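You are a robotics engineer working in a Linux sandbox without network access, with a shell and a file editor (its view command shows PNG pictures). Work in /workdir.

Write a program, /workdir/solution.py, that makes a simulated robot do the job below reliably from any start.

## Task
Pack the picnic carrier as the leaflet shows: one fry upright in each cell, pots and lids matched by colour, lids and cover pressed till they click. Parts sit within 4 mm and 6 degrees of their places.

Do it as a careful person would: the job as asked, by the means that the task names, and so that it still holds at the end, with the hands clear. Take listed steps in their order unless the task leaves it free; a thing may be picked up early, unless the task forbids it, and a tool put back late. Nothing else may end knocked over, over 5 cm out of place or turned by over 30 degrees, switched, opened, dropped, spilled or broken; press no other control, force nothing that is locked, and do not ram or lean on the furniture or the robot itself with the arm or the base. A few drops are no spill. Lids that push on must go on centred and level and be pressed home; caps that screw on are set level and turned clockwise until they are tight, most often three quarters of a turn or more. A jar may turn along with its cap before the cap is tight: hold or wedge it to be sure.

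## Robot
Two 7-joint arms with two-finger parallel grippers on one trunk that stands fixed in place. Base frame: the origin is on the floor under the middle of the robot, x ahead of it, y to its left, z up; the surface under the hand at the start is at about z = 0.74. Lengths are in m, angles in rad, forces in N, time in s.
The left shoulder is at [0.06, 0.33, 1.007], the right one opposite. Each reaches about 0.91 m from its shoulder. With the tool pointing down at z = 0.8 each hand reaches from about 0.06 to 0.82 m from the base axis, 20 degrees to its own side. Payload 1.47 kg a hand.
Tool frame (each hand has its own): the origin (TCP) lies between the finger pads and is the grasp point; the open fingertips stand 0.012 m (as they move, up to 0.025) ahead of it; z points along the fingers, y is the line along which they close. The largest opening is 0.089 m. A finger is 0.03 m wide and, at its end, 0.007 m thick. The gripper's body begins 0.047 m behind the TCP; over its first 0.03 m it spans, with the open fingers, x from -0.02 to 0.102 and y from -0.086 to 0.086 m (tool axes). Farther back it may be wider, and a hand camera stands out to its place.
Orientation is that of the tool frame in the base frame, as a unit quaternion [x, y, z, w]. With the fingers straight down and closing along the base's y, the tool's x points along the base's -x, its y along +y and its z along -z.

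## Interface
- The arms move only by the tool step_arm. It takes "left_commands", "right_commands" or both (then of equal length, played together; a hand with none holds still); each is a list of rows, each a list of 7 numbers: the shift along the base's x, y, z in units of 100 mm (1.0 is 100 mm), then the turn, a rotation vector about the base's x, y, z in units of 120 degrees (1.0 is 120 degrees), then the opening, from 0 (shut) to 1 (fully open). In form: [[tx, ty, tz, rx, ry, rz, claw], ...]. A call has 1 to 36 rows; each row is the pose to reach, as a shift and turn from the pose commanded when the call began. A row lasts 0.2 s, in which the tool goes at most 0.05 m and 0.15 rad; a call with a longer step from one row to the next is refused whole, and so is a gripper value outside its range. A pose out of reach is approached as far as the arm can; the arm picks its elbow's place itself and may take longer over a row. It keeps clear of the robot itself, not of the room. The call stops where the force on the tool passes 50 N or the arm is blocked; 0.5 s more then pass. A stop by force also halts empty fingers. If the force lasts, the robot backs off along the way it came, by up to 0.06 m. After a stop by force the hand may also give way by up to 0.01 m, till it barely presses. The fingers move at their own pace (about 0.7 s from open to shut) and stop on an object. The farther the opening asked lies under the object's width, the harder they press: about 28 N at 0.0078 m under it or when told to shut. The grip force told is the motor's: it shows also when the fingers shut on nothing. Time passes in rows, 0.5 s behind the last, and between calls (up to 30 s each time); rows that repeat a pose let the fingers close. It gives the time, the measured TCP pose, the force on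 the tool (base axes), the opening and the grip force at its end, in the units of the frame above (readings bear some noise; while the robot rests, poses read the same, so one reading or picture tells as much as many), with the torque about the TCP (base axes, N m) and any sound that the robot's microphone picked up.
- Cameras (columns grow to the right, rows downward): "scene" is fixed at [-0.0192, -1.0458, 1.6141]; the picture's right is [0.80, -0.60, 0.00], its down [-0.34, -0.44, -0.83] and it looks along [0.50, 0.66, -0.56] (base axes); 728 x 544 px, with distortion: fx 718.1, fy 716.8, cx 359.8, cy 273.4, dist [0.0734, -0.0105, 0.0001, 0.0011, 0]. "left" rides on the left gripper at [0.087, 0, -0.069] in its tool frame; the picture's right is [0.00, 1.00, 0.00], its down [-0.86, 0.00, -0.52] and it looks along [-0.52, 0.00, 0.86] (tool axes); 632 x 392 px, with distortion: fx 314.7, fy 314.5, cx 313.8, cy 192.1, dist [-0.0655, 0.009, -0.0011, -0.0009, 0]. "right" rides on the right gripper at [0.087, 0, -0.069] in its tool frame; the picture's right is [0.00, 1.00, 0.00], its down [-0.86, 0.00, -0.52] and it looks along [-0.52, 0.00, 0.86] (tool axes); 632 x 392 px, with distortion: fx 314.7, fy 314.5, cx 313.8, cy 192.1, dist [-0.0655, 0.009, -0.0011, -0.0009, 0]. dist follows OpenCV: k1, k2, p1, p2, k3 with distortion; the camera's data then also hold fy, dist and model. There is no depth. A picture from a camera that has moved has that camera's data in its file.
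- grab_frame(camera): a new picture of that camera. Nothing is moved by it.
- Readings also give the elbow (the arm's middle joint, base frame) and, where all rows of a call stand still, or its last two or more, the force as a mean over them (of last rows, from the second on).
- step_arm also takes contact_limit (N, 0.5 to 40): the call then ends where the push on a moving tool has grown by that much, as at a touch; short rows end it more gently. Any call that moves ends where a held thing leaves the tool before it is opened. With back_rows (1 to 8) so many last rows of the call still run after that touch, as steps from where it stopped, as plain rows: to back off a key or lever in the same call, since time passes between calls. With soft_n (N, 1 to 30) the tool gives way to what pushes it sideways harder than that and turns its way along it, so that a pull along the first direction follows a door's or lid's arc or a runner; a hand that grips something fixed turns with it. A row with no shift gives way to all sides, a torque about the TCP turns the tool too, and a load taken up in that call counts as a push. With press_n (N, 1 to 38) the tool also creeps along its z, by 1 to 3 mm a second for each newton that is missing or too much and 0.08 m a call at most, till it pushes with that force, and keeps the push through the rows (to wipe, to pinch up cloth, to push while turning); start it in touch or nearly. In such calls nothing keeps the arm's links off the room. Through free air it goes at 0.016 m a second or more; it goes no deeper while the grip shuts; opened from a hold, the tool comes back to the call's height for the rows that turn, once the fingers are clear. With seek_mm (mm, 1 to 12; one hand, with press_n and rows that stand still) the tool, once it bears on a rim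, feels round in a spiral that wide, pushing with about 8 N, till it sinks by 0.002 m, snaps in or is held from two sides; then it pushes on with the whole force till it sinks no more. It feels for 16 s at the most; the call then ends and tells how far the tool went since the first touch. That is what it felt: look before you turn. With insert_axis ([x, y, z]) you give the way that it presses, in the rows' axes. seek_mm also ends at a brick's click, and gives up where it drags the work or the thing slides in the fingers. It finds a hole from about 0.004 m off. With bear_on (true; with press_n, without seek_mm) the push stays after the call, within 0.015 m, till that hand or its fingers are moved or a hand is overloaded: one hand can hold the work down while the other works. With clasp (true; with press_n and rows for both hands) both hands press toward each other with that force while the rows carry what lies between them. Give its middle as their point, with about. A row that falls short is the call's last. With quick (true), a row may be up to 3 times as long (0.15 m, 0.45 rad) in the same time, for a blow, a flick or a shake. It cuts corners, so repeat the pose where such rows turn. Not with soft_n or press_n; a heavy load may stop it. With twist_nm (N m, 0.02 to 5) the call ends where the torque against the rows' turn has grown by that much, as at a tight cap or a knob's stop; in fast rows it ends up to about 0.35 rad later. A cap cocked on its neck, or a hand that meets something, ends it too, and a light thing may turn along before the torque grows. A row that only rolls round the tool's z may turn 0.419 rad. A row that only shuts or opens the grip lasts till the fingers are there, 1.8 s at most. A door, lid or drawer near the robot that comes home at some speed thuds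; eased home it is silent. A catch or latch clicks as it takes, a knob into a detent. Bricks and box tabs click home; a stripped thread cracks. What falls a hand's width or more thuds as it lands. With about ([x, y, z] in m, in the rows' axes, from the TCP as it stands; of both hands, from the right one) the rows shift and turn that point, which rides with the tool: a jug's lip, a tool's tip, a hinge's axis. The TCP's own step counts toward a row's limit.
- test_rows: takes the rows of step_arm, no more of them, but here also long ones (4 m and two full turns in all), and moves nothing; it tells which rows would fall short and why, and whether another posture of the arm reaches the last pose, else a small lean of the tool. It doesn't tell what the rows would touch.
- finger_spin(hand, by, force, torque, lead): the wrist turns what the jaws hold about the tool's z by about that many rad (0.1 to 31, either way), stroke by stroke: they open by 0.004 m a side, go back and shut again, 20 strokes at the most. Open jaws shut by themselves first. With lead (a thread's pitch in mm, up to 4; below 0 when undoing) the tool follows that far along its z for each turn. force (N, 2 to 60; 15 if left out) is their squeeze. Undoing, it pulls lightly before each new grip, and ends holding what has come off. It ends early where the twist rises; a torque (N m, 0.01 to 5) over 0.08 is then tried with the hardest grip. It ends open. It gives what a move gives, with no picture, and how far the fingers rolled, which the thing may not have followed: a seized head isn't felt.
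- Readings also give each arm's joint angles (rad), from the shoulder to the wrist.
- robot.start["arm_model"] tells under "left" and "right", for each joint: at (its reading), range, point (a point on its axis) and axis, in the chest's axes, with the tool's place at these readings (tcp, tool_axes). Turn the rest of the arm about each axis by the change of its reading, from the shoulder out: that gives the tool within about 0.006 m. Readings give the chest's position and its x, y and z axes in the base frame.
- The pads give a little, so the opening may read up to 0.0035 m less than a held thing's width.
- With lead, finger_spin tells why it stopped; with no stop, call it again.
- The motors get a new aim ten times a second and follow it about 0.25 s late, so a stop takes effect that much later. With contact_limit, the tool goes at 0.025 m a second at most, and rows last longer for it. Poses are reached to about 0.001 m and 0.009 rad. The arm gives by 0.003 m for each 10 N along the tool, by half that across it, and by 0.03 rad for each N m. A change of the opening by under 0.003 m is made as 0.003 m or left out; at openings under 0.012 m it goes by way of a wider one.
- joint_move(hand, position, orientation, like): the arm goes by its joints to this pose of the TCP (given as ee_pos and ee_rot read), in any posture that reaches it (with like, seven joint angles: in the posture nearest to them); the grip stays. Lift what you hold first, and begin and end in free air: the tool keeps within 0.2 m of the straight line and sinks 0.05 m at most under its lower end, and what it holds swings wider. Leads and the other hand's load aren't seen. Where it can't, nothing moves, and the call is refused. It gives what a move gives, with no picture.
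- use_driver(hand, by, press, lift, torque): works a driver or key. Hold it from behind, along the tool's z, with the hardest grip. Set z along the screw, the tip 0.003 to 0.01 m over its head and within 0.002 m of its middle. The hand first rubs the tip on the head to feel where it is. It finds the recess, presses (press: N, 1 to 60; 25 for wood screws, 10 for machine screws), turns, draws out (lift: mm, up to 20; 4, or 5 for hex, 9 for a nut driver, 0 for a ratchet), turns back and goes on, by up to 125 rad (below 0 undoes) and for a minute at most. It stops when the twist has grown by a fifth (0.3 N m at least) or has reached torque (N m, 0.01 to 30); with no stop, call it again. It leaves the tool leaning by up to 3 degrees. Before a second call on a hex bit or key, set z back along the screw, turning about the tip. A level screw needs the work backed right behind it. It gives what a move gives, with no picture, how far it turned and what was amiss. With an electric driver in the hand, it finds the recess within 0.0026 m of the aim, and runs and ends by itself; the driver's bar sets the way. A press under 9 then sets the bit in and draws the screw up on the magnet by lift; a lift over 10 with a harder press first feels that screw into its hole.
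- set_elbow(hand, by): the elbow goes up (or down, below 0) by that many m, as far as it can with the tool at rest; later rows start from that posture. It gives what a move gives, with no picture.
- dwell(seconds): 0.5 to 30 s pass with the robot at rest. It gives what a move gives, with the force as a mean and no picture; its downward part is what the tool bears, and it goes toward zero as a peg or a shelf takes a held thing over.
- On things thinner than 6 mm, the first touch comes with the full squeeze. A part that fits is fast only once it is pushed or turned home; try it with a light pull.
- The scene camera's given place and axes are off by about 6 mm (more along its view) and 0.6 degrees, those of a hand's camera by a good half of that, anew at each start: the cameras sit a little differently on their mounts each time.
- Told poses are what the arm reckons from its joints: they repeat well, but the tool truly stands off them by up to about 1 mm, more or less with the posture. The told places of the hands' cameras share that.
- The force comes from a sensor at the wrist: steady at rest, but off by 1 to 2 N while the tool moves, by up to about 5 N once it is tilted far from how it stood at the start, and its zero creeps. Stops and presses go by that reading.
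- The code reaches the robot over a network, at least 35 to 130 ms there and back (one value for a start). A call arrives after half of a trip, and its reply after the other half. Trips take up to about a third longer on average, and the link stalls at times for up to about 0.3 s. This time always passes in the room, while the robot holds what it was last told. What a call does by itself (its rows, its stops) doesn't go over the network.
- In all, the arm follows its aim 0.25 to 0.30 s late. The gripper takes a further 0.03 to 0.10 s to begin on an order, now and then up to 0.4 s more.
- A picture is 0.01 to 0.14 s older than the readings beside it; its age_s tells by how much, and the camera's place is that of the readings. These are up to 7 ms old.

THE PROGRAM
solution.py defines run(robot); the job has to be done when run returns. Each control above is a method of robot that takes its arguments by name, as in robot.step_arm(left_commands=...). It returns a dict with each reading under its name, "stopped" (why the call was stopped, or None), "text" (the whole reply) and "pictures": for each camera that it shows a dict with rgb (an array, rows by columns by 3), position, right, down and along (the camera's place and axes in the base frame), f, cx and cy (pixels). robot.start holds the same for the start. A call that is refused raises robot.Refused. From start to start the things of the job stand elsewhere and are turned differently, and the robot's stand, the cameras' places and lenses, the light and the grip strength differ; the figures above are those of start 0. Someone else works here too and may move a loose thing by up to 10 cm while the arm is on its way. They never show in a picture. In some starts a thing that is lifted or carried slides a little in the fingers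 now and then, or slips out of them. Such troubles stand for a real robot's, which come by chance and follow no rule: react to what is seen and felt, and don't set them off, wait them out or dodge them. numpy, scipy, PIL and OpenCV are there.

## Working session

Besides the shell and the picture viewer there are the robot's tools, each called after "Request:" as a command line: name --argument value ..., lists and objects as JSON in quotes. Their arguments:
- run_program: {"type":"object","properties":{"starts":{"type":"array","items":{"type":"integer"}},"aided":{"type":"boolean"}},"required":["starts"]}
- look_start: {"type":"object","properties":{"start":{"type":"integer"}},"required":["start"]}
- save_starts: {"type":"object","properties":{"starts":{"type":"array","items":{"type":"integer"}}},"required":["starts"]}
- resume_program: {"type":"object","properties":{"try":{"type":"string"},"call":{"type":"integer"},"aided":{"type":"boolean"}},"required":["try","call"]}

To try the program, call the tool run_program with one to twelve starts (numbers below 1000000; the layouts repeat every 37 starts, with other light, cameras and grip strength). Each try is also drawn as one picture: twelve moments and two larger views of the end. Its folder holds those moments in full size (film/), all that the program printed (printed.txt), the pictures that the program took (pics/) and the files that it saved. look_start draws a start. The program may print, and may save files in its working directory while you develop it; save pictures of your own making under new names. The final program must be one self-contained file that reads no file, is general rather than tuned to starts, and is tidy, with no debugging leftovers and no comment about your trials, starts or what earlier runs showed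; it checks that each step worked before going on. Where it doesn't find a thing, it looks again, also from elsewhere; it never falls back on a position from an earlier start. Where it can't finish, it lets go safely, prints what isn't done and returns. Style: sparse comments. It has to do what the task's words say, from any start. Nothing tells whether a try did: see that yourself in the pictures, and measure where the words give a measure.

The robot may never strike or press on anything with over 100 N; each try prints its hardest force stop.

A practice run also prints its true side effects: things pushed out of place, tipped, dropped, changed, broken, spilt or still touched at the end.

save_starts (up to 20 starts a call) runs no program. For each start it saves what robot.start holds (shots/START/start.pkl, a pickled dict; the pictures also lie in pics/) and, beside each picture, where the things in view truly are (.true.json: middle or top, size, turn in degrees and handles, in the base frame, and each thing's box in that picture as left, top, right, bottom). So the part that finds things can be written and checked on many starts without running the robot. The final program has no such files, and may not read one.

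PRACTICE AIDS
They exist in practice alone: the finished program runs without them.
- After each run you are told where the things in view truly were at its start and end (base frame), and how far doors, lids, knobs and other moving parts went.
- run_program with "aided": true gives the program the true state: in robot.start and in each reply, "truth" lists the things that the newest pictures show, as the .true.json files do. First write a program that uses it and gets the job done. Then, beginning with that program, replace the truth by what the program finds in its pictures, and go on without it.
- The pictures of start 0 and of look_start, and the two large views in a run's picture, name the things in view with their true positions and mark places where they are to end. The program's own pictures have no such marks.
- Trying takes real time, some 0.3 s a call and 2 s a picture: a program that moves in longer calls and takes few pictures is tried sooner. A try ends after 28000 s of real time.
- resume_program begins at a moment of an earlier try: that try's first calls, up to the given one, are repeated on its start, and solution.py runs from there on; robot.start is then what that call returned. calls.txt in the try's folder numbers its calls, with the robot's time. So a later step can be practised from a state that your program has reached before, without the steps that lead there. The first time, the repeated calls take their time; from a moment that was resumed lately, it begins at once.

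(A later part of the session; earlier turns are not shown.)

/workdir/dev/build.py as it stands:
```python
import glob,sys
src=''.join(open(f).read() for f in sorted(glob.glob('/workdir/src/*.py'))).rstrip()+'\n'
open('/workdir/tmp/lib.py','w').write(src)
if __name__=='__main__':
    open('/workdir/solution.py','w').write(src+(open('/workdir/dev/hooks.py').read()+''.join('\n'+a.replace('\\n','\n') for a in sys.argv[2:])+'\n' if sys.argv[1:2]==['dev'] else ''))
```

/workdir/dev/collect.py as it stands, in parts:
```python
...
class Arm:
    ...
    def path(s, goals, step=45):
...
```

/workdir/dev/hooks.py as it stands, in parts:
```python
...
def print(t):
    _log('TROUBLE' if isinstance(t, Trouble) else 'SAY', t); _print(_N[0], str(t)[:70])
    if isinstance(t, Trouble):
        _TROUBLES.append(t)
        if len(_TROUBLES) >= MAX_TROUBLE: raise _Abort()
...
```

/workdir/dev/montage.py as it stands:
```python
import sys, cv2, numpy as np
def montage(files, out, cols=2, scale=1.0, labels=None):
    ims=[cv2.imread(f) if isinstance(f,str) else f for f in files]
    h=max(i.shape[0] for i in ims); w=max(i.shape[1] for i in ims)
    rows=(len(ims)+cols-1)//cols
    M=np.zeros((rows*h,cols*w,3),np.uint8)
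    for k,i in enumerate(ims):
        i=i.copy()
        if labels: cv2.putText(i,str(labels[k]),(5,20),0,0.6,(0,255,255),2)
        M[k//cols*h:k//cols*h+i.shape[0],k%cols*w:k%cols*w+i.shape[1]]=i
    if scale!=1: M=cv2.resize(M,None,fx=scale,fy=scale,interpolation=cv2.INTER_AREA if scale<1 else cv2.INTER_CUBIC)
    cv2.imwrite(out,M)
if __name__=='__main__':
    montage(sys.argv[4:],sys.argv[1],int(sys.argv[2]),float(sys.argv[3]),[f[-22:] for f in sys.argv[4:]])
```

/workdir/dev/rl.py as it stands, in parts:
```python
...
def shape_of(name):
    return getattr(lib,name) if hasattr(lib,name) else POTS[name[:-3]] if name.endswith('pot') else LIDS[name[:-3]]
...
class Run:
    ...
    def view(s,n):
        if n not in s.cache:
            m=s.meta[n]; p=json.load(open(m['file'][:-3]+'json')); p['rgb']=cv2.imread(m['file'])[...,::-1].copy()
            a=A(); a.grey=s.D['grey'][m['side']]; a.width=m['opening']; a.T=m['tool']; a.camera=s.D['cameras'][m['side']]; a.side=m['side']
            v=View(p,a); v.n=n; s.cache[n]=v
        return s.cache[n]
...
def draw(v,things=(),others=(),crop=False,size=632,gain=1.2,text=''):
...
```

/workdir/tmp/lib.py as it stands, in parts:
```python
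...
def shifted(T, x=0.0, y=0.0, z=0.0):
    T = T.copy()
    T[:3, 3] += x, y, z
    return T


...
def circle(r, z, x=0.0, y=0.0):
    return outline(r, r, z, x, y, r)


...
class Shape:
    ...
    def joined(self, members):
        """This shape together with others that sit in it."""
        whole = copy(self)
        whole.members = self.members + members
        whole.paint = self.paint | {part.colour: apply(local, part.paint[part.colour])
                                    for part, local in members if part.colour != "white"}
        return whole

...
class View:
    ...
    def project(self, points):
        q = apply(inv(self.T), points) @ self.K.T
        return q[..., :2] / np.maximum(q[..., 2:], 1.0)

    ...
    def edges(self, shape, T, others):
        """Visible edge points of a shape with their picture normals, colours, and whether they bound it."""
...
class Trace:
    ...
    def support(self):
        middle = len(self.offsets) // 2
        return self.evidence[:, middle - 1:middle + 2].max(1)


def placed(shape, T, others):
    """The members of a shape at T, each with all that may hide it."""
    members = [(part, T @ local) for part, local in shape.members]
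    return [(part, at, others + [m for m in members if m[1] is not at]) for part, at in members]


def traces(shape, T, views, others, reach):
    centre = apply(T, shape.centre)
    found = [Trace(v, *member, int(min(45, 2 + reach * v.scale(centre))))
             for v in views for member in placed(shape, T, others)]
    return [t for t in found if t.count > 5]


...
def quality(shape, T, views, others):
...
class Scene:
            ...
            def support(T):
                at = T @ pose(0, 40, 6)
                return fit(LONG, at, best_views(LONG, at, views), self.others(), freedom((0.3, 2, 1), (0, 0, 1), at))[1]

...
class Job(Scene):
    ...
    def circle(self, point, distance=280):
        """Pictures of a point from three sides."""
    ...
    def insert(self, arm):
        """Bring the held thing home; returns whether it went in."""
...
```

View /workdir/runs/015_start1/film.png

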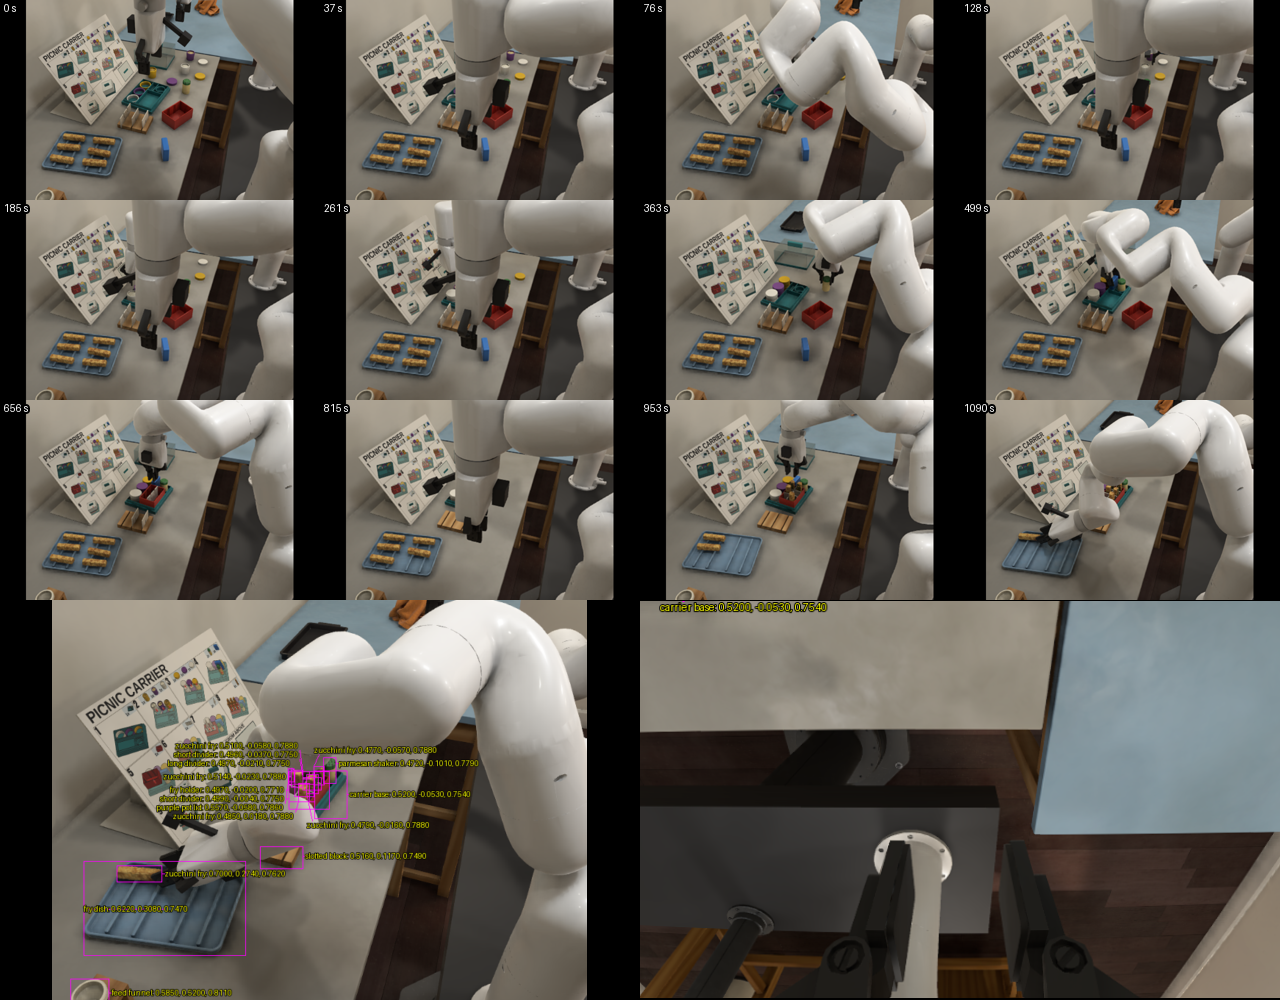

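```bash
cd /workdir; cat > dev/lg.sh <<'E'
#!/bin/bash
# lg.sh RUN from to [all]: compact log between call numbers
f=$(ls -d /workdir/runs/$1* | head -1)/log.txt
awk -v a=${2:-0} -v b=${3:-99999} '{n=substr($1,2)+0; if ($1 ~ /^\[/) cur=n; if (cur>=a && cur<=b) print}' $f | { if [ -z "$4" ]; then grep -v "    step\|joint_move\| placing [0-9]"; else cat; fi; } | sed -E 's/^\[([0-9]+) [0-9]+s\]/\1/; s/ [0-9.]+s$//; s/-0\. /0 /g; s/([0-9])\. /\1 /g; s/\.\]/]/g; s/ +/ /g; s/\[ /[/g; s/ \]/]/g; s/ r \[-?0(\.[012])? -?0(\.[012])? -?0(\.[012])?\]//' | cut -c1-${W:-170}
E
chmod +x dev/lg.sh; dev/lg.sh 015_start1 190 400
```

```text
192 refit BASE q 0.65 d [1.2 -1.9 0] err [0 0.5 -0.7]
192 refit yellowpot q 0.85 d [0.1 -0.3 0] err [0.4 -0.5 -1]
192 refit yellowlid q 0.85 d [0 -0.2 0] 
192 inspect True local (0.2 -0.0 36.0 yaw -165.0 tilt 0.0)
192 PACKED yellow lid True
192 PACK shaker (380.0 -140.8 741.0 yaw -0.2 tilt 0.0)
192 plan left cost 2.2 w 34 pick[0.0 lean 0 bear -34 slack 154 open 49] place[0.0 lean -0 bear -23 slack 119 open 43 seat 0 drop 0]
196 refit BASE q 0.58 d [-4 -4.1 -0.2] err [-4 -3.7 -0.9]
196 refit SHAKER q 0.68 d [0.4 0.8 0] err [0.4 0 -0.7]
196 refit SHAKER q 0.69 d [0 0 -0] err [0.4 0 -0.7]
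196 plan left cost 2.2 w 34 pick[0.0 lean -0 bear -35 slack 154 open 49] place[0.0 lean 0 bear -38 slack 118 open 43 seat 0 drop 0]
199 descend short -0.1
200 took w 33.9 q [0.4 0.7 0.7 1.8 -0.5 0.9 -0.3]
204 grip SHAKER q 0.71 d [-0.2 -0.2 0] r [0.1 -0.6 0] err [0 0.4 0.5]
204 refit BASE q 0.48 d [1 0.4 0] err [-3 -3.3 -0.7]
205 descend short 21.3
208 grip SHAKER q 0.68 d [0 0 -0.1] err [-0.1 -0.2 0.5]
208 grip SHAKER q 0.81 d [0.5 0 1.5] r [0 -3.2 0] err [0.4 -0.2 2.1]
208 refit BASE q 0.46 d [-0.3 -0.2 -0.1] err [-3.3 -3.5 -0.8]
209 descend short 21.3
212 grip SHAKER q 0.68 d [0 0 -0] err [0.1 -0.6 0]
212 grip SHAKER q 0.71 d [-2.9 0 4.4] r [0 1.3 0] err [-2.9 -0.6 4.4]
212 refit BASE q 0.46 d [0.4 0.2 0] err [-2.8 -3.3 -0.7]
213 descend short 21.2
216 grip SHAKER q 0.68 d [0 0 -0] err [0 -0.4 0.2]
216 grip SHAKER q 0.72 d [-2.9 0 4.5] r [0 1.4 0] err [-2.9 -0.4 4.7]
216 refit BASE q 0.46 d [0.1 0.1 0] err [-2.8 -3.2 -0.7]
218 descend short 17.6
221 grip SHAKER q 0.69 d [0 0 -0] err [-0.3 -0.1 0.8]
221 grip SHAKER q 0.72 d [-2.9 0 4.4] r [0 1.4 0] err [-3.2 0 5.3]
221 refit BASE q 0.38 d [-2.9 1 -0.1] r [0 0 1.8] err [-4.7 -2.2 -0.8]
223 descend short 21.4
226 grip SHAKER q 0.69 d [0 0 -0] err [-0.3 -0.4 0.5]
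226 grip SHAKER q 0.80 d [0.8 0 1.3] r [0 -3.4 0] err [0.5 -0.4 1.8]
226 refit BASE q 0.48 d [1.5 -1.9 0] r [0 0 -1.8] err [-3.2 -4.1 -0.7]
228 descend short 17.1
231 grip SHAKER q 0.69 d [0 0 -0.1] err [-0.7 -0.6 0]
231 grip SHAKER q 0.73 d [-2.9 0 4.5] r [0 1.4 0] err [-3.6 -0.6 4.5]
231 refit BASE q 0.46 d [-0.9 -1.1 -0.1] err [-3 -3.2 -0.8]
233 descend short 21.4
236 grip SHAKER q 0.69 d [0 0 -0] err [-0.2 0.3 0.1]
236 grip SHAKER q 0.72 d [-3 0 4.6] r [0 1.4 0] err [-3.2 0.3 4.7]
236 refit BASE q 0.44 d [0 0 -0.1] r [0 0 -0.3] err [-3 -3.2 -0.8]
238 descend short 17.6
239 insert False
239 placing NONE
242 descend short 6.9
244 plan left cost 2.2 w 34 pick[0.0 lean -0 bear -34 slack 47 open 49] place[0.0 lean 0 bear -38 slack 118 open 43 seat 0 drop 0]
249 refit SHAKER q 0.66 d [0.7 -0.8 0] err [0.7 0.2 -0.7]
249 refit SHAKER q 0.66 d [0 0 -0] err [0.7 0.2 -0.7]
249 plan left cost 2.2 w 34 pick[0.0 lean -0 bear -34 slack 46 open 49] place[0.0 lean 0 bear -38 slack 118 open 43 seat 0 drop 0]
252 descend short 0.2
253 took w 33.9 q [0.7 1 0.5 1.1 -0.5 1.1 -0.4]
257 grip SHAKER q 0.71 d [0.7 -0.1 0.4] r [0 -0.4 0] err [-1.2 0.1 1.3]
257 refit BASE q 0.45 d [-2.3 -0.8 -0.1] r [0 0 -0.4] err [-2.4 -4 -0.8]
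259 descend short 20.9
262 grip SHAKER q 0.69 d [0.1 0 0] err [-1 -0.7 0.7]
262 grip SHAKER q 0.72 d [-2.4 0 3.8] r [0 1.1 0] err [-3.4 -0.7 4.5]
262 refit BASE q 0.45 d [0.2 0.4 0] err [-2.2 -3.6 -0.7]
263 descend short 20.3
266 grip SHAKER q 0.70 d [0 0 -0.1] err [-1.3 -0.2 1.3]
266 grip SHAKER q 0.71 d [-2.5 0 3.9] r [0 1.2 0] err [-3.8 -0.2 5.2]
266 refit BASE q 0.46 d [-0.2 0.1 0] err [-2.4 -3.6 -0.7]
267 descend short 20.7
270 grip SHAKER q 0.70 d [0 0 -0.1] err [-0.8 -0.3 1.1]
270 grip SHAKER q 0.72 d [-2.5 0 3.9] r [0 1.2 0] err [-3.3 -0.2 5]
270 refit BASE q 0.46 d [0.1 0 0] err [-2.3 -3.5 -0.7]
272 descend short 2.8
273 insert True
277 refit BASE q 0.53 d [-0.3 -1.5 -0.1] r [0 0 1] err [-1.6 -3 -0.8]
277 refit SHAKER q 0.66 d [-0.1 1.5 0] err [0.3 -1.4 -0.8]
277 inspect True local (52.1 -40.8 6.0 yaw -165.0 tilt 0.0)
277 PACKED shaker True
277 PACK ice pack (360.9 225.1 740.1 yaw 116.4 tilt 0.0)
277 plan left cost 3.7 w 54 pick[0.5 lean -15 bear 45 slack 351 open 69] place[0.4 lean -15 bear 36 slack 31 open 63 seat 0 drop 0]
281 refit ICE q 0.89 d [0.4 0.3 0] r [0 0 -0.5] err [-0.7 0.4 -0.7]
281 refit HOLDER q 0.86 d [-0.2 -0.4 0] err [-0.3 0 -0.7]
281 refit ICE q 0.89 d [0 0 -0] err [-0.7 0.4 -0.7]
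281 plan left cost 3.3 w 54 pick[0.3 lean -15 bear 45 slack 350 open 69] place[0.3 lean -15 bear 36 slack 31 open 63 seat 0 drop 0]
284 descend short -0.4
285 took w 54.1 q [-0.1 0 0.3 2.6 0.2 0.8 0.5]
289 grip ICE q 0.84 d [-0.4 -0.1 -0.4] err [0.2 -0.4 0.4]
289 refit BASE q 0.51 d [0.8 0.6 -0.1] r [0 0 -0.6] err [-0.8 -2.4 -0.7]
290 descend short -0.1
292 grip ICE q 0.85 d [0 -0.1 0.1] err [0.2 -0.2 0.9]
292 refit BASE q 0.36 d [0.5 2.4 -0.1] r [0 0 0.7] err [-0.3 0.1 -0.7]
294 descend short 3.1
295 insert True
299 refit BASE q 0.53 d [-0.1 0.3 0] r [0 0 -0.4] err [-0.4 0.3 -0.7]
299 refit ICE q 0.82 d [0.2 -0.5 0] err [-0.7 0.2 -0.7]
299 inspect True local (54.0 -3.2 6.0 yaw -179.8 tilt 0.0)
299 PACKED ice pack True
299 PACK holder (369.7 42.0 739.3 yaw 62.0 tilt 0.0)
299 plan left cost 2.0 w 5 pick[0.2 lean -0 bear 103 slack 270 open 20] place[0.2 lean -0 bear -58 slack 181 open 14 seat 0 drop 0]
303 refit BASE q 0.54 d [0 -0.9 0] err [-0.3 -0.5 -0.6]
303 refit HOLDER q 0.89 d [0.3 0 0] err [-0.1 -0.1 -0.7]
303 refit HOLDER q 0.89 d [0 0 -0] err [-0.1 -0.1 -0.7]
303 plan left cost 2.0 w 5 pick[0.0 lean 0 bear 103 slack 270 open 20] place[0.4 lean 0 bear -58 slack 181 open 14 seat 0 drop 0]
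306 descend short 0.1
307 took w 5.8 q [0.4 0.2 0.3 2.3 -0.1 0.6 1.9]
312 grip HOLDER q 0.91 d [0.4 0 0.2] err [0 0.3 0.8]
312 refit BASE q 0.47 d [-2.8 -0.8 -0.1] r [0 0 0.8] err [-3.1 -1.4 -0.8]
314 descend short -0.1
316 grip HOLDER q 0.91 d [0 0 0] err [-0.4 -0.2 0.8]
316 refit BASE q 0.44 d [-1.2 -1.1 0] r [0 0 -1.3] err [-4.3 -2.4 -0.7]
317 descend short 22.6
320 grip HOLDER q 0.91 d [0 0 -0.1] err [-0.1 0.3 0.6]
320 refit BASE q 0.43 d [-0.5 0.4 -0.3] r [-0.1 0.1 0.7] err [-1.8 -2.1 -1]
321 descend short 21.5
324 grip HOLDER q 0.90 d [0 0 0] err [-0.8 -0.2 0.5]
324 refit BASE q 0.45 d [-1.6 -0.1 -0.2] r [0 0 -0.3] err [-3.4 -2.1 -0.9]
326 descend short 24.8
329 grip HOLDER q 0.91 d [0 0 -0] err [-0.1 0 0.1]
329 refit BASE q 0.39 d [-0.1 -0.1 -0.3] r [0 0.1 0.5] err [-2.5 -2.2 -1]
330 descend short 21.4
333 grip HOLDER q 0.91 d [0 0 -0] err [0 0.2 0.5]
333 refit BASE q 0.32 d [-0.7 0.2 -0.3] r [0 0.1 0.3] err [-2.2 -2 -1]
333 search BASE 1 1 q 0.41 (523.4 -54.2 738.7 yaw -97.1 tilt 0.0)
343 refit BASE q 0.34 d [1.3 2.2 0] err [-0.2 0 -0.7]
343 search BASE 3 1 q 0.34 (525.9 -51.9 739.3 yaw -97.4 tilt 0.0)
343 TROUBLE the base is not to be seen
348 grip HOLDER q 0.91 d [0 0 0.1] err [0.2 0.1 1.1]
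348 refit BASE q 0.47 d [-1 0.7 -0.1] r [0 0 0.7] err [-2.5 -1.5 -0.7]
349 descend short -0.2
351 grip HOLDER q 0.91 d [0 0 -0] err [-0.4 -0.4 0.9]
351 refit BASE q 0.43 d [-1.1 -0.7 -0.1] r [0 0 -1.1] err [-3.5 -2.3 -0.8]
352 descend short 21.7
355 grip HOLDER q 0.91 d [0 0 -0.1] err [-0.5 -0.1 0.4]
355 refit BASE q 0.44 d [-1.9 -0.4 -0.2] err [-3.4 -1.7 -0.9]
356 descend short 23.0
359 grip HOLDER q 0.91 d [0 0 -0.1] err [-0.5 -0.4 1.1]
359 refit BASE q 0.42 d [-1.6 0 -0.1] err [-4 -2.6 -0.8]
360 descend short 24.8
363 grip HOLDER q 0.90 d [0 0 0] err [-0.8 -0.5 0.8]
363 refit BASE q 0.40 d [-0.2 1.3 -0.2] err [-3.2 -1.3 -0.9]
365 descend short 3.2
366 insert True
370 refit BASE q 0.59 d [0.5 0.1 -0.1] err [-0.8 -1.3 -0.8]
370 refit HOLDER q 0.79 d [0.2 0.2 0] err [0.2 -1.7 -0.8]
370 inspect True local (-30.2 -27.3 6.0 yaw 180.0 tilt 0.0)
370 PACKED holder True
370 DRAWN base (519.2 -53.3 739.2 yaw -97.7 tilt 0.0)
370 PACK long divider (555.9 117.8 746.2 yaw -89.2 tilt 0.0)
370 plan left cost 1.6 w 3 pick[0.0 lean -0 bear -66 slack 182 open 18] place[0.0 lean 0 bear -59 slack 162 open 13 seat 0 drop 0]
377 refit RACK q 0.75 d [0.3 0.6 0] 
377 refit LONG q 0.75 d [-0.8 -0.2 0] r [0 -0.3 0] err [0.4 0.1 -0.7]
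377 plan left cost 1.6 w 3 pick[0.0 lean 0 bear -66 slack 184 open 18] place[0.0 lean 0 bear -59 slack 162 open 13 seat 0 drop 0]
380 descend short 0.6
381 took w 2.9 q [0.1 0.5 0.4 1.9 -0.3 0.8 -1]
386 grip LONG q 0.78 d [-0.1 0 -0.1] err [-1 0.3 -0.3]
386 refit BASE q 0.54 d [-0.3 -0.5 -0.1] err [-1 -1.8 -0.8]
386 refit HOLDER q 0.79 d [0.1 0.1 0] err [0.1 -2 -0.8]
387 descend short 5.3
388 insert True
392 refit BASE q 0.60 d [-0.3 -0.3 -0.1] err [-1.3 -1.1 -0.7]
392 refit HOLDER q 0.91 d [0 0.2 0] err [-0.1 -0.2 -0.7]
392 refit LONG q 0.89 d [-0.4 0.1 0] err [0.5 0.9 -1.7]
392 inspect True local (0.0 0.4 3.0 yaw -0.2 tilt 0.0)
392 PACKED long divider True
392 PACK short divider (516.2 117.8 745.3 yaw -89.3 tilt 0.0)
392 plan left cost 2.6 w 3 pick[0.0 lean 0 bear -64 slack 218 open 18] place[0.8 lean 0 bear 30 slack 167 open 13 seat 1 drop 14]
399 refit RACK q 0.74 d [0.7 0.2 0] 
399 refit SHORT q 0.87 d [-0.9 -0.1 0] err [0 0.9 -0.8]
399 plan left cost 2.6 w 3 pick[0.0 lean 0 bear -64 slack 219 open 18] place[0.8 lean 0 bear 30 slack 167 open 13 seat 1 drop 14]
```

```bash
cd /workdir; python dev/rl.py 015_start1 2 800 192:BASE 196:BASE 204:BASE 316:BASE
```

```text
(no output)
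```

View /workdir/tmp/o.png

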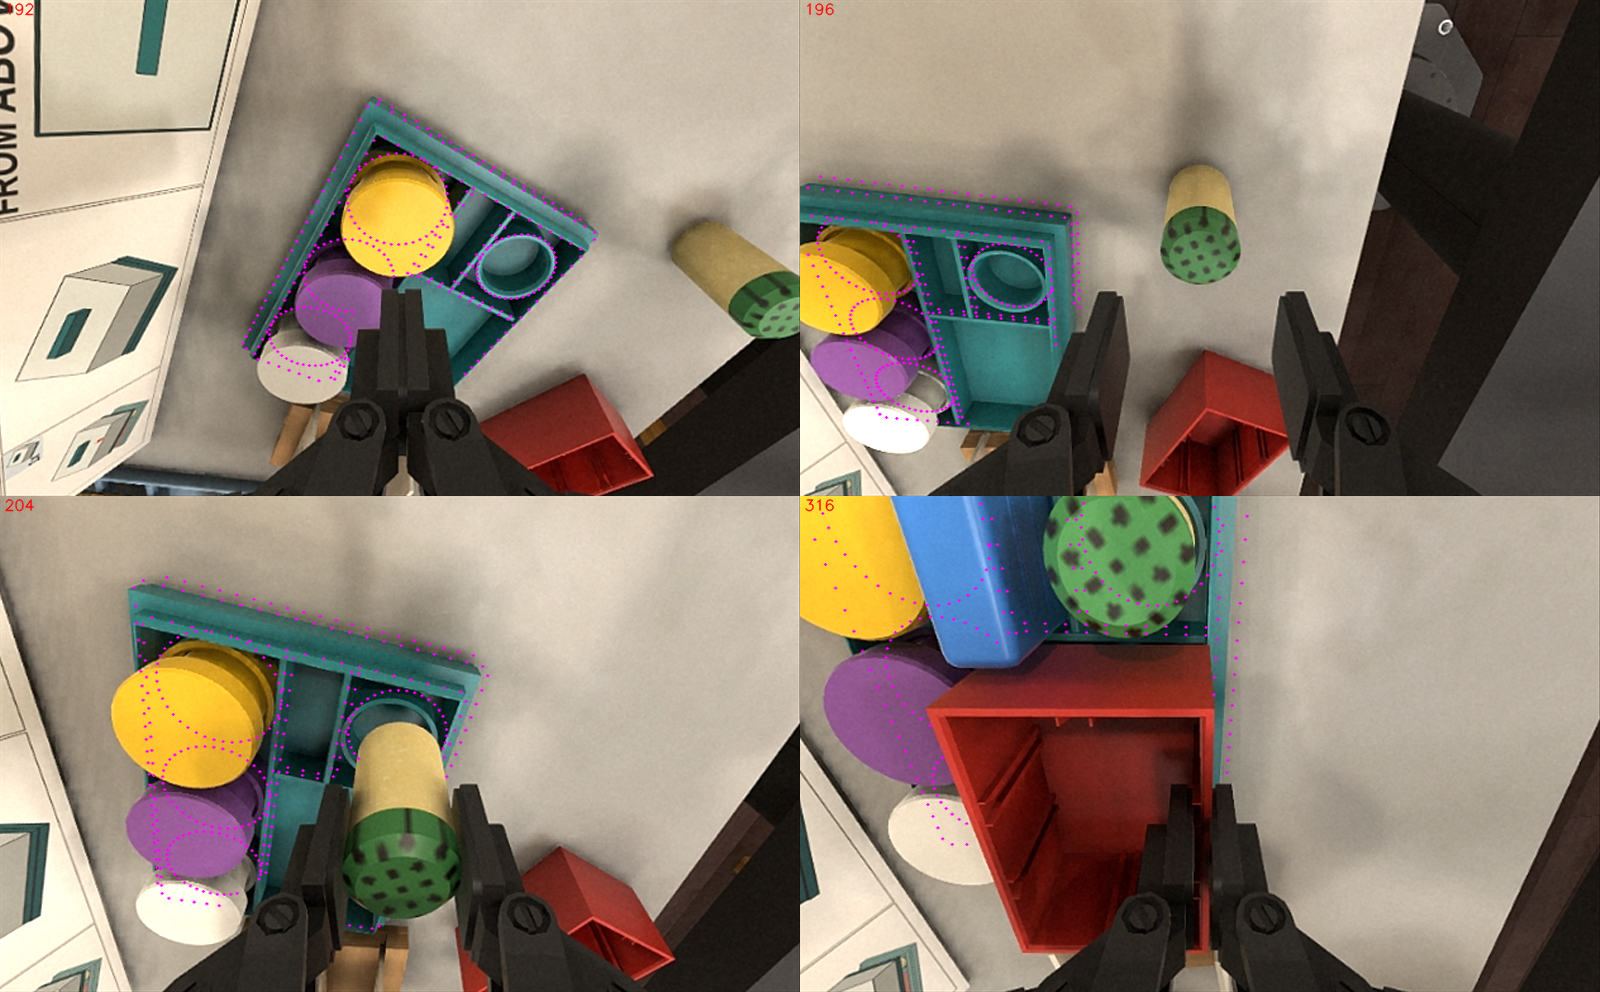

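```bash
cd /workdir; cat > tmp/v1.py <<'E'
import sys; sys.path.insert(0,'dev')
from rl import *
R=Run('015_start1')
def whole(f):
    s=shape_of(f['shape'])
    return s.joined([(shape_of(n),t) for n,t in f['members']]) if f['members'] else s
ims=[]
for f in R.fits:
    if f['shape']=='BASE' and f['n'] in (196,204,316):
        s=whole(f); v=[R.view(n) for n in f['views']]; oth=[(shape_of(n),t) for n,t in f['others']]
        true=shifted(f['U'],*(-f['err']*[1,1,0]))
        print(f['n'],f['err'],f['err0'],[(n,t[:3,3].round(1)) for n,t in f['members']])
        for T in f['U'],true:
            print('  q',quality(s,T,v,oth),[(t.count,t.support().mean().round(2)) for t in traces(s,T,v,oth,0)])
            im=draw(v[0],size=800)
            for m in placed(s,T,oth):
                for p in v[0].project(v[0].edges(*m)[0])*800/632: cv2.circle(im,tuple((p*16).astype(int).tolist()),14,(255,0,255),-1,cv2.LINE_AA,4)
            ims.append(im)
cv2.imwrite('tmp/o.png',np.vstack([np.hstack(ims[i:i+2]) for i in range(0,len(ims),2)]))
E
python tmp/v1.py
```

```text
196 [-4.  -3.7 -0.9] [ 0.   0.5 -0.7] [('whitepot', array([-55.5,  37.3,   6. ])), ('purplepot', array([-0.8, 37.3,  6. ])), ('yellowpot', array([55.2, 37.5,  6. ])), ('whitelid', array([-55.7,  37.3,  42. ])), ('purplelid', array([-1.1, 37.4, 42. ])), ('yellowlid', array([55.4, 37.6, 42. ]))]
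  q 0.5783201019301941 [(254, np.float64(0.48)), (9, np.float64(0.18)), (120, np.float64(0.85)), (131, np.float64(0.77)), (92, np.float64(0.28))]
  q 0.5044952193127517 [(254, np.float64(0.87)), (9, np.float64(0.26)), (120, np.float64(0.27)), (130, np.float64(0.26)), (88, np.float64(0.19))]
204 [-3.  -3.3 -0.7] [-4.  -3.7 -0.7] [('whitepot', array([-55.5,  37.3,   6. ])), ('purplepot', array([-0.8, 37.3,  6. ])), ('yellowpot', array([55.2, 37.5,  6. ])), ('whitelid', array([-55.7,  37.3,  42. ])), ('purplelid', array([-1.1, 37.4, 42. ])), ('yellowlid', array([55.4, 37.6, 42. ]))]
  q 0.4788779797390466 [(216, np.float64(0.44)), (71, np.float64(0.86)), (144, np.float64(0.64)), (169, np.float64(0.25))]
  q 0.37440911102188107 [(210, np.float64(0.72)), (74, np.float64(0.12)), (143, np.float64(0.19)), (168, np.float64(0.22))]
316 [-4.3 -2.4 -0.7] [-3.1 -1.4 -0.7] [('whitepot', array([-55.5,  37.3,   6. ])), ('purplepot', array([-0.8, 37.3,  6. ])), ('yellowpot', array([55.2, 37.5,  6. ])), ('whitelid', array([-55.7,  37.3,  42. ])), ('purplelid', array([-1.1, 37.4, 42. ])), ('yellowlid', array([55.4, 37.6, 42. ])), ('SHAKER', array([ 52.1, -40.8,   6. ])), ('ICE', array([54. , -3.2,  6. ]))]
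  q 0.44404096398680565 [(52, np.float64(0.24)), (89, np.float64(0.75)), (130, np.float64(0.63)), (46, np.float64(0.08)), (69, np.float64(0.32)), (44, np.float64(0.14))]
  q 0.24281367277487764 [(49, np.float64(0.71)), (97, np.float64(0.14)), (133, np.float64(0.14)), (42, np.float64(0.26)), (73, np.float64(0.19)), (46, np.float64(0.32))]
```

View /workdir/tmp/o.png

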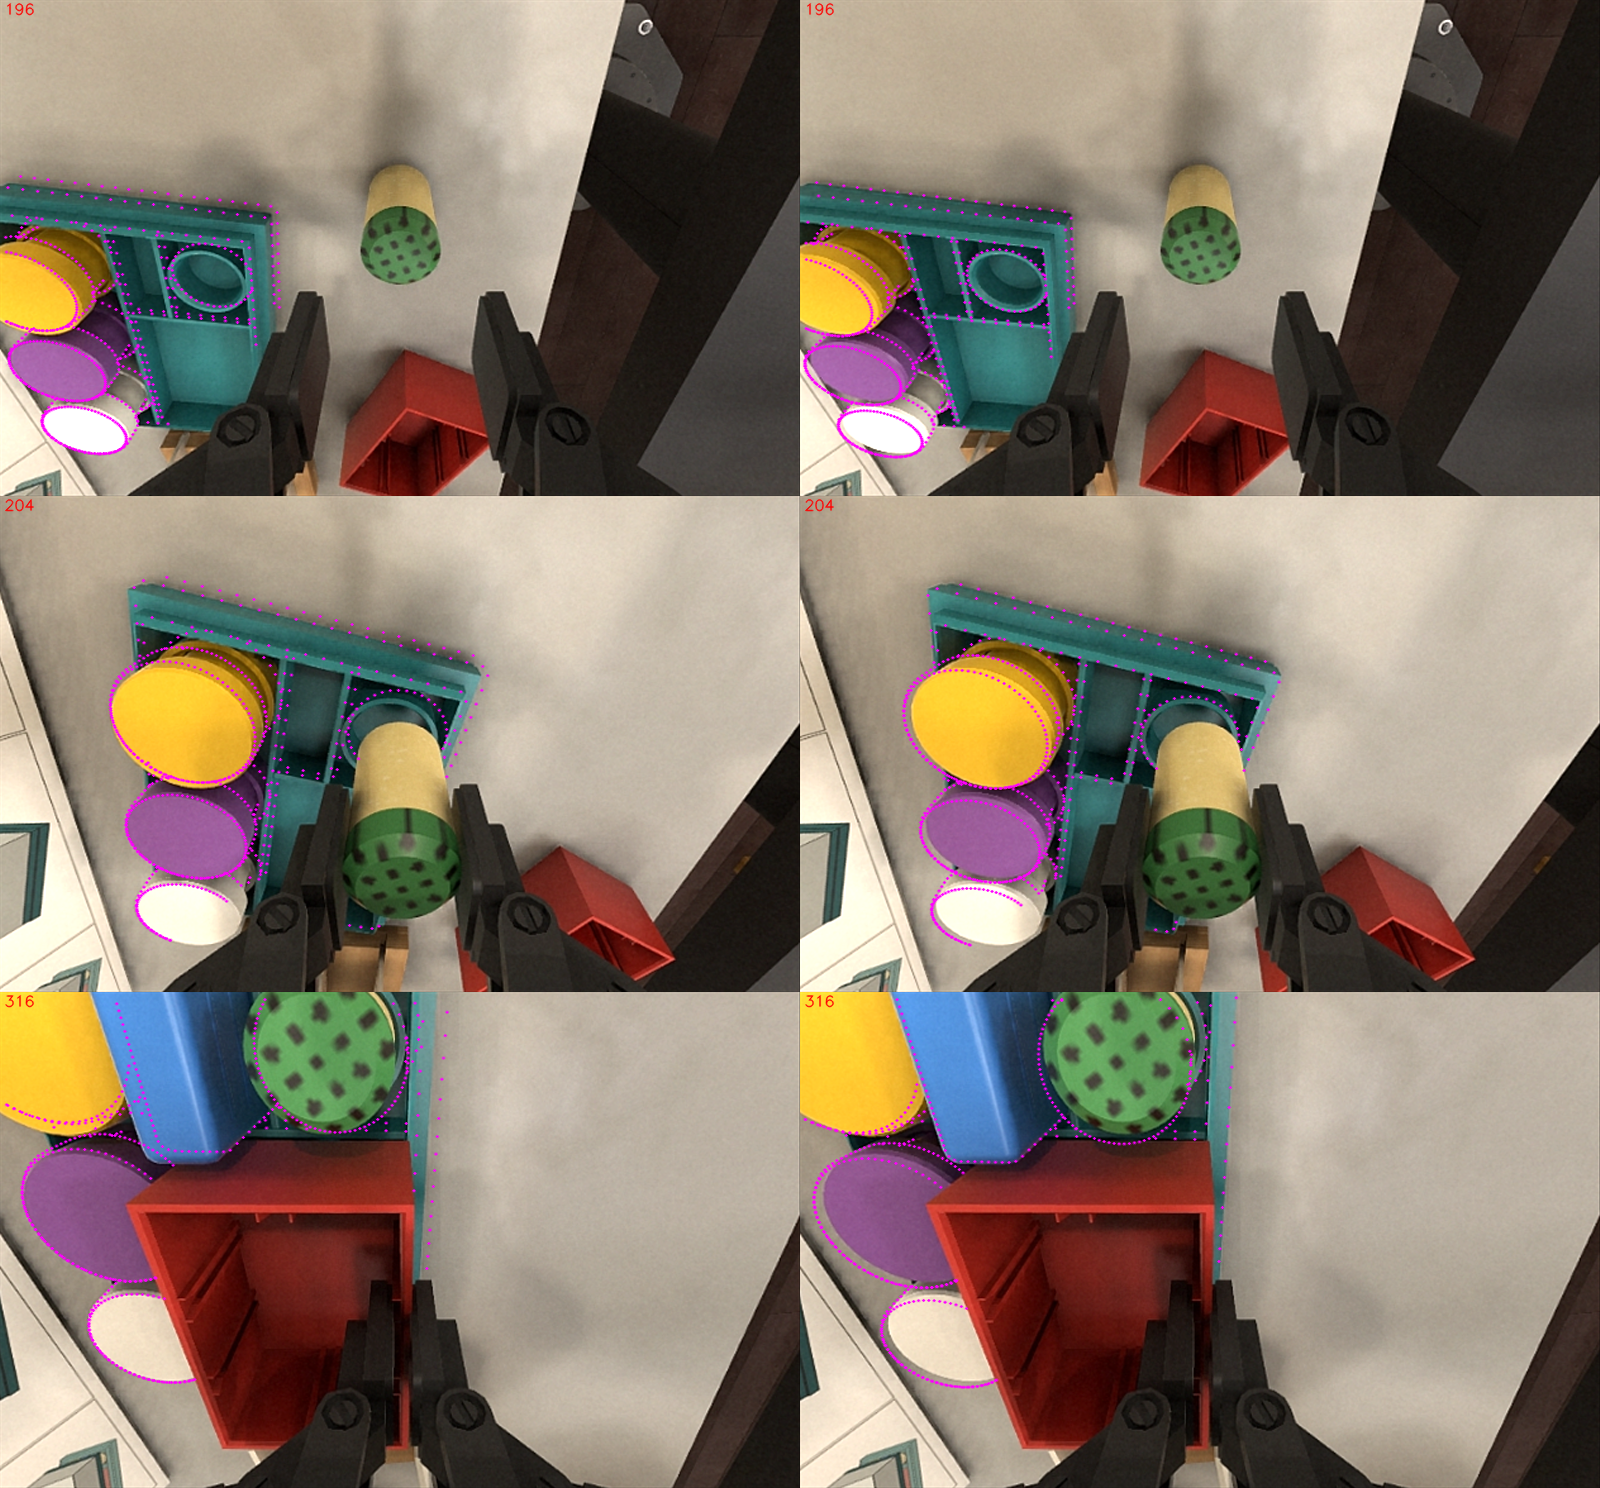

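```bash
cd /workdir; dev/lg.sh 015_start1 400 700 | grep -v "refit BASE\|refit HOLDER"
```

```text
402 descend short -0.2
403 took w 2.9 q [0.1 0.4 0.4 2.1 -0.2 0.7 -1]
408 grip SHORT q 0.52 d [-0.2 0 -0.1] err [-0.2 -0.3 1.5]
408 grip SHORT q 0.60 d [-1 0 -1.4] r [0 -2.4 0] err [-1.1 -0.2 0.1]
410 descend short 3.1
411 insert True
415 descend short 10.8
416 press 6 proud 1.8 clicks [0, 0]
419 refit SHORT q 0.93 d [-0.1 0.1 0] err [-0.5 -0.1 -1.7]
419 inspect True local (16.6 0.1 3.0 yaw 90.0 tilt 0.0)
419 PACKED short divider True
419 PACK short divider (476.9 117.5 745.3 yaw -89.2 tilt 0.0)
419 plan left cost 2.6 w 3 pick[0.2 lean 0 bear -62 slack 253 open 18] place[0.6 lean -0 bear 32 slack 150 open 13 seat 0 drop 14]
426 refit RACK q 0.74 d [0.1 -0.1 0] 
426 refit SHORT q 0.88 d [-0.9 -0.1 0] err [0.2 0.3 -0.7]
426 plan left cost 2.6 w 3 pick[0.0 lean 0 bear -62 slack 254 open 18] place[0.8 lean -0 bear 32 slack 150 open 13 seat 0 drop 14]
429 descend short -0.0
430 took w 2.9 q [0.2 0.3 0.3 2.2 -0.1 0.7 -1]
435 grip SHORT q 0.72 d [0.3 -0.1 0.1] err [0.3 -0.4 -5.1]
436 descend short 2.5
437 insert True
441 descend short 10.6
442 press 6 proud 1.6 clicks [0, 0]
445 refit SHORT q 0.94 d [0.2 0.3 0] err [-0.2 0.6 -1.7]
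445 inspect True local (-16.2 -0.1 3.0 yaw 90.2 tilt 0.0)
445 PACKED short divider True
445 PACK fry (524.3 333.8 762.2 yaw 102.3 tilt 90.0)
445 plan left cost 9.1 w 19 pick[1.1 lean -30 bear 10 slack 50 open 34] place[4.0 lean 60 bear 31 slack 312 open 28 seat 0 drop 0]
449 refit FRY q 0.59 d [-1.7 0.8 0] r [0 0 1.8] err [-2.2 -0.4 0.2]
449 plan left cost 9.1 w 19 pick[1.0 lean -30 bear 12 slack 52 open 34] place[4.1 lean 60 bear 31 slack 312 open 28 seat 0 drop 0]
452 descend short -0.2
453 took w 17.9 q [0 0.9 -0.1 1.2 0.1 1.6 0.1]
457 grip FRY q 0.48 d [-0.1 0 -0.1] err [-0.9 -0.6 1.2]
457 grip FRY q 0.52 d [0.7 0 1.2] r [0 2.8 0] err [-0.1 -0.6 2.5]
458 descend short 3.0
459 insert True
463 refit FRY q 0.56 d [-0.1 0 0.1] r [0.1 -0.4 -3.9] err [0.9 1.2 -1.6]
463 inspect True local (0.0 -17.3 3.1 yaw 86.1 tilt 0.4)
463 PACKED fry True
463 PACK fry (529.6 297.8 762.2 yaw 96.2 tilt 90.0)
463 plan right cost 9.7 w 19 pick[4.2 lean 60 bear -47 slack 52 open 34] place[1.9 lean -30 bear 42 slack 55 open 28 seat 5 drop 0]
471 refit FRY q 0.60 d [-0.5 0.5 0] err [-2.1 0.4 0.2]
471 plan right cost 8.9 w 19 pick[4.0 lean 60 bear -47 slack 51 open 34] place[2.0 lean -30 bear 42 slack 55 open 28 seat 5 drop 0]
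477 descend short -0.5
478 took w 19.8 q [-1.4 -1.6 1.9 1.2 0.4 0.4 1.3]
483 grip FRY q 0.49 d [0.4 0.3 0.5] err [-1.4 -0.5 -1.1]
483 grip FRY q 0.53 d [-0.2 0.1 6.9] err [-2 -0.7 5.4]
485 descend short 4.9
486 insert True
490 refit FRY q 0.61 d [1.6 -0.1 -0.2] r [-1.4 0.3 -1.3] err [0.6 -3 -0.2]
490 inspect True local (34.7 15.5 78.8 yaw -1.3 tilt 178.6)
490 PACKED fry True
490 PACK fry (538.9 244.5 762.1 yaw 101.8 tilt 90.0)
490 plan right cost 10.4 w 19 pick[4.2 lean 60 bear -39 slack 105 open 34] place[2.9 lean -30 bear -129 slack 300 open 28 seat 3 drop 0]
498 refit FRY q 0.60 d [-0.5 -0.8 0] err [-1.4 -1.5 0.1]
498 plan right cost 9.9 w 19 pick[4.0 lean 60 bear -39 slack 106 open 34] place[2.7 lean -30 bear -129 slack 300 open 28 seat 3 drop 0]
501 descend short -0.3
502 took w 19.5 q [0.9 0.9 0.2 1.4 -1.8 0.8 2.2]
507 grip FRY q 0.45 d [0.2 -0.2 0.2] err [0.2 1.3 -1.3]
507 grip FRY q 0.59 d [-2.1 -0.1 5.3] r [0 -7.7 0] err [-2 1.4 3.7]
509 descend short 49.5
512 grip FRY q 0.54 d [0.1 -0.2 -0.1] err [0.5 0.4 -1.3]
512 grip FRY q 0.57 d [-0.6 0 4] r [0 -2 -0] err [-0.1 0.6 2.8]
513 descend short 4.9
514 insert True
518 refit FRY q 0.57 d [0.5 -1 -0.3] r [2.5 -0.8 1.4] err [-0.1 4.5 -0.3]
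518 inspect True local (-32.8 16.2 2.8 yaw 1.4 tilt 2.6)
518 PACKED fry True
518 PACK fry (630.1 358.3 762.1 yaw 97.6 tilt 90.0)
518 plan left cost 12.1 w 19 pick[4.1 lean 60 bear 5 slack 299 open 34] place[3.4 lean -30 bear -55 slack 31 open 28 seat 2 drop 6]
523 refit FRY q 0.61 d [-0.2 2 0] r [0 0 -0.3] err [0.6 1.3 0.1]
523 plan left cost 11.3 w 19 pick[4.0 lean 60 bear 4 slack 299 open 34] place[3.5 lean -30 bear -55 slack 31 open 28 seat 2 drop 6]
526 descend short -0.1
527 took w 18.2 q [0.6 0.9 -0.7 2.4 0 -1 0.6]
532 grip FRY q 0.46 d [-0.2 0.2 -0.4] err [-1 -0.8 -0.1]
532 grip FRY q 0.48 d [2.6 0.2 2.3] r [0 -8.3 0] err [1.8 -0.8 2.7]
534 descend short 1.9
535 insert True
539 refit FRY q 0.53 d [-0.5 0 0] r [0.1 -0.3 2.5] err [0 2.2 -1.7]
539 inspect True local (-33.6 -16.9 3.0 yaw 2.5 tilt 0.3)
539 PACKED fry True
539 PACK fry (639.3 305.5 762.0 yaw 102.5 tilt 90.0)
539 plan left cost 12.7 w 19 pick[4.0 lean 45 bear 15 slack 286 open 28] place[5.3 lean -45 bear -56 slack 40 open 28 seat 1 drop 20]
544 refit FRY q 0.69 d [-0.4 0.5 0] r [0 0 0.8] err [-0.1 -0.8 0.1]
544 plan left cost 12.3 w 19 pick[5.6 lean 60 bear 16 slack 292 open 28] place[3.8 lean -30 bear 27 slack 23 open 28 seat 4 drop 6]
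547 descend short -0.3
548 took w 19.8 q [0.3 0.8 0 2.3 0.5 -1 0]
553 grip FRY q 0.51 d [0.3 -0.3 0.1] err [-0.5 -0.4 0.3]
553 grip FRY q 0.57 d [1.6 -0.4 0.2] err [0.8 -0.5 0.3]
554 descend short 0.4
556 grip FRY q 0.60 d [0.1 -0.2 0] err [-0.6 0.1 -0.4]
556 grip FRY q 0.69 d [2.4 -0.3 -1.8] r [0.1 1.4 -0.1] err [1.8 0 -2.2]
558 descend short -0.3
559 insert True
563 refit FRY q 0.70 d [-2.1 -0.4 0.6] r [-1.1 -3.6 10.3] err [0.7 -0.1 -1.2]
563 inspect True local (-0.8 16.7 3.6 yaw 100.3 tilt 3.7)
563 PACKED fry True
563 PACK fry (644.5 264.8 762.3 yaw 100.0 tilt 90.0)
563 plan left cost 11.6 w 19 pick[4.0 lean 60 bear 17 slack 288 open 34] place[3.2 lean -30 bear 26 slack 20 open 28 seat 4 drop 0]
567 refit FRY q 0.67 d [0.7 0.5 0] err [-0.4 -0.1 0.3]
567 plan left cost 11.5 w 19 pick[4.0 lean 60 bear 17 slack 287 open 34] place[3.2 lean -30 bear 26 slack 20 open 28 seat 4 drop 0]
570 descend short -0.4
572 TROUBLE the grip on the fry missed
573 plan right cost 11.8 w 19 pick[4.1 lean 60 bear -36 slack 28 open 34] place[3.5 lean -30 bear -43 slack 29 open 28 seat 4 drop 6]
580 refit FRY q 0.39 d [0.4 -0.8 0] r [0 0 1.1] err [-9 -3.9 0.3]
580 plan right cost 10.8 w 19 pick[4.0 lean 60 bear -34 slack 31 open 34] place[3.4 lean -30 bear -43 slack 29 open 28 seat 4 drop 6]
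583 descend short -0.2
585 TROUBLE the grip on the fry missed
586 plan left cost 13.5 w 19 pick[1.1 lean 30 bear 18 slack 245 open 34] place[6.9 lean -60 bear 114 slack 222 open 24 seat 4 drop 0]
592 refit FRY q 0.45 d [2.9 1.1 0] err [-7.1 -1.7 0.3]
592 plan left cost 12.5 w 19 pick[1.0 lean 30 bear 18 slack 242 open 34] place[6.8 lean -60 bear 114 slack 222 open 24 seat 4 drop 0]
595 descend short 0.6
597 TROUBLE the grip on the fry missed
598 plan left cost 15.5 w 19 pick[8.0 lean 60 bear 18 slack 284 open 34] place[3.2 lean -30 bear 26 slack 20 open 28 seat 4 drop 0]
602 refit FRY q 0.42 d [2.4 1.1 0] r [0 0 1.9] err [-4.7 -1.6 0.3]
602 plan left cost 15.5 w 19 pick[8.0 lean 60 bear 20 slack 281 open 34] place[3.2 lean -30 bear 26 slack 20 open 28 seat 4 drop 0]
605 descend short 0.1
607 TROUBLE the grip on the fry missed
607 ABORT
607 END
```

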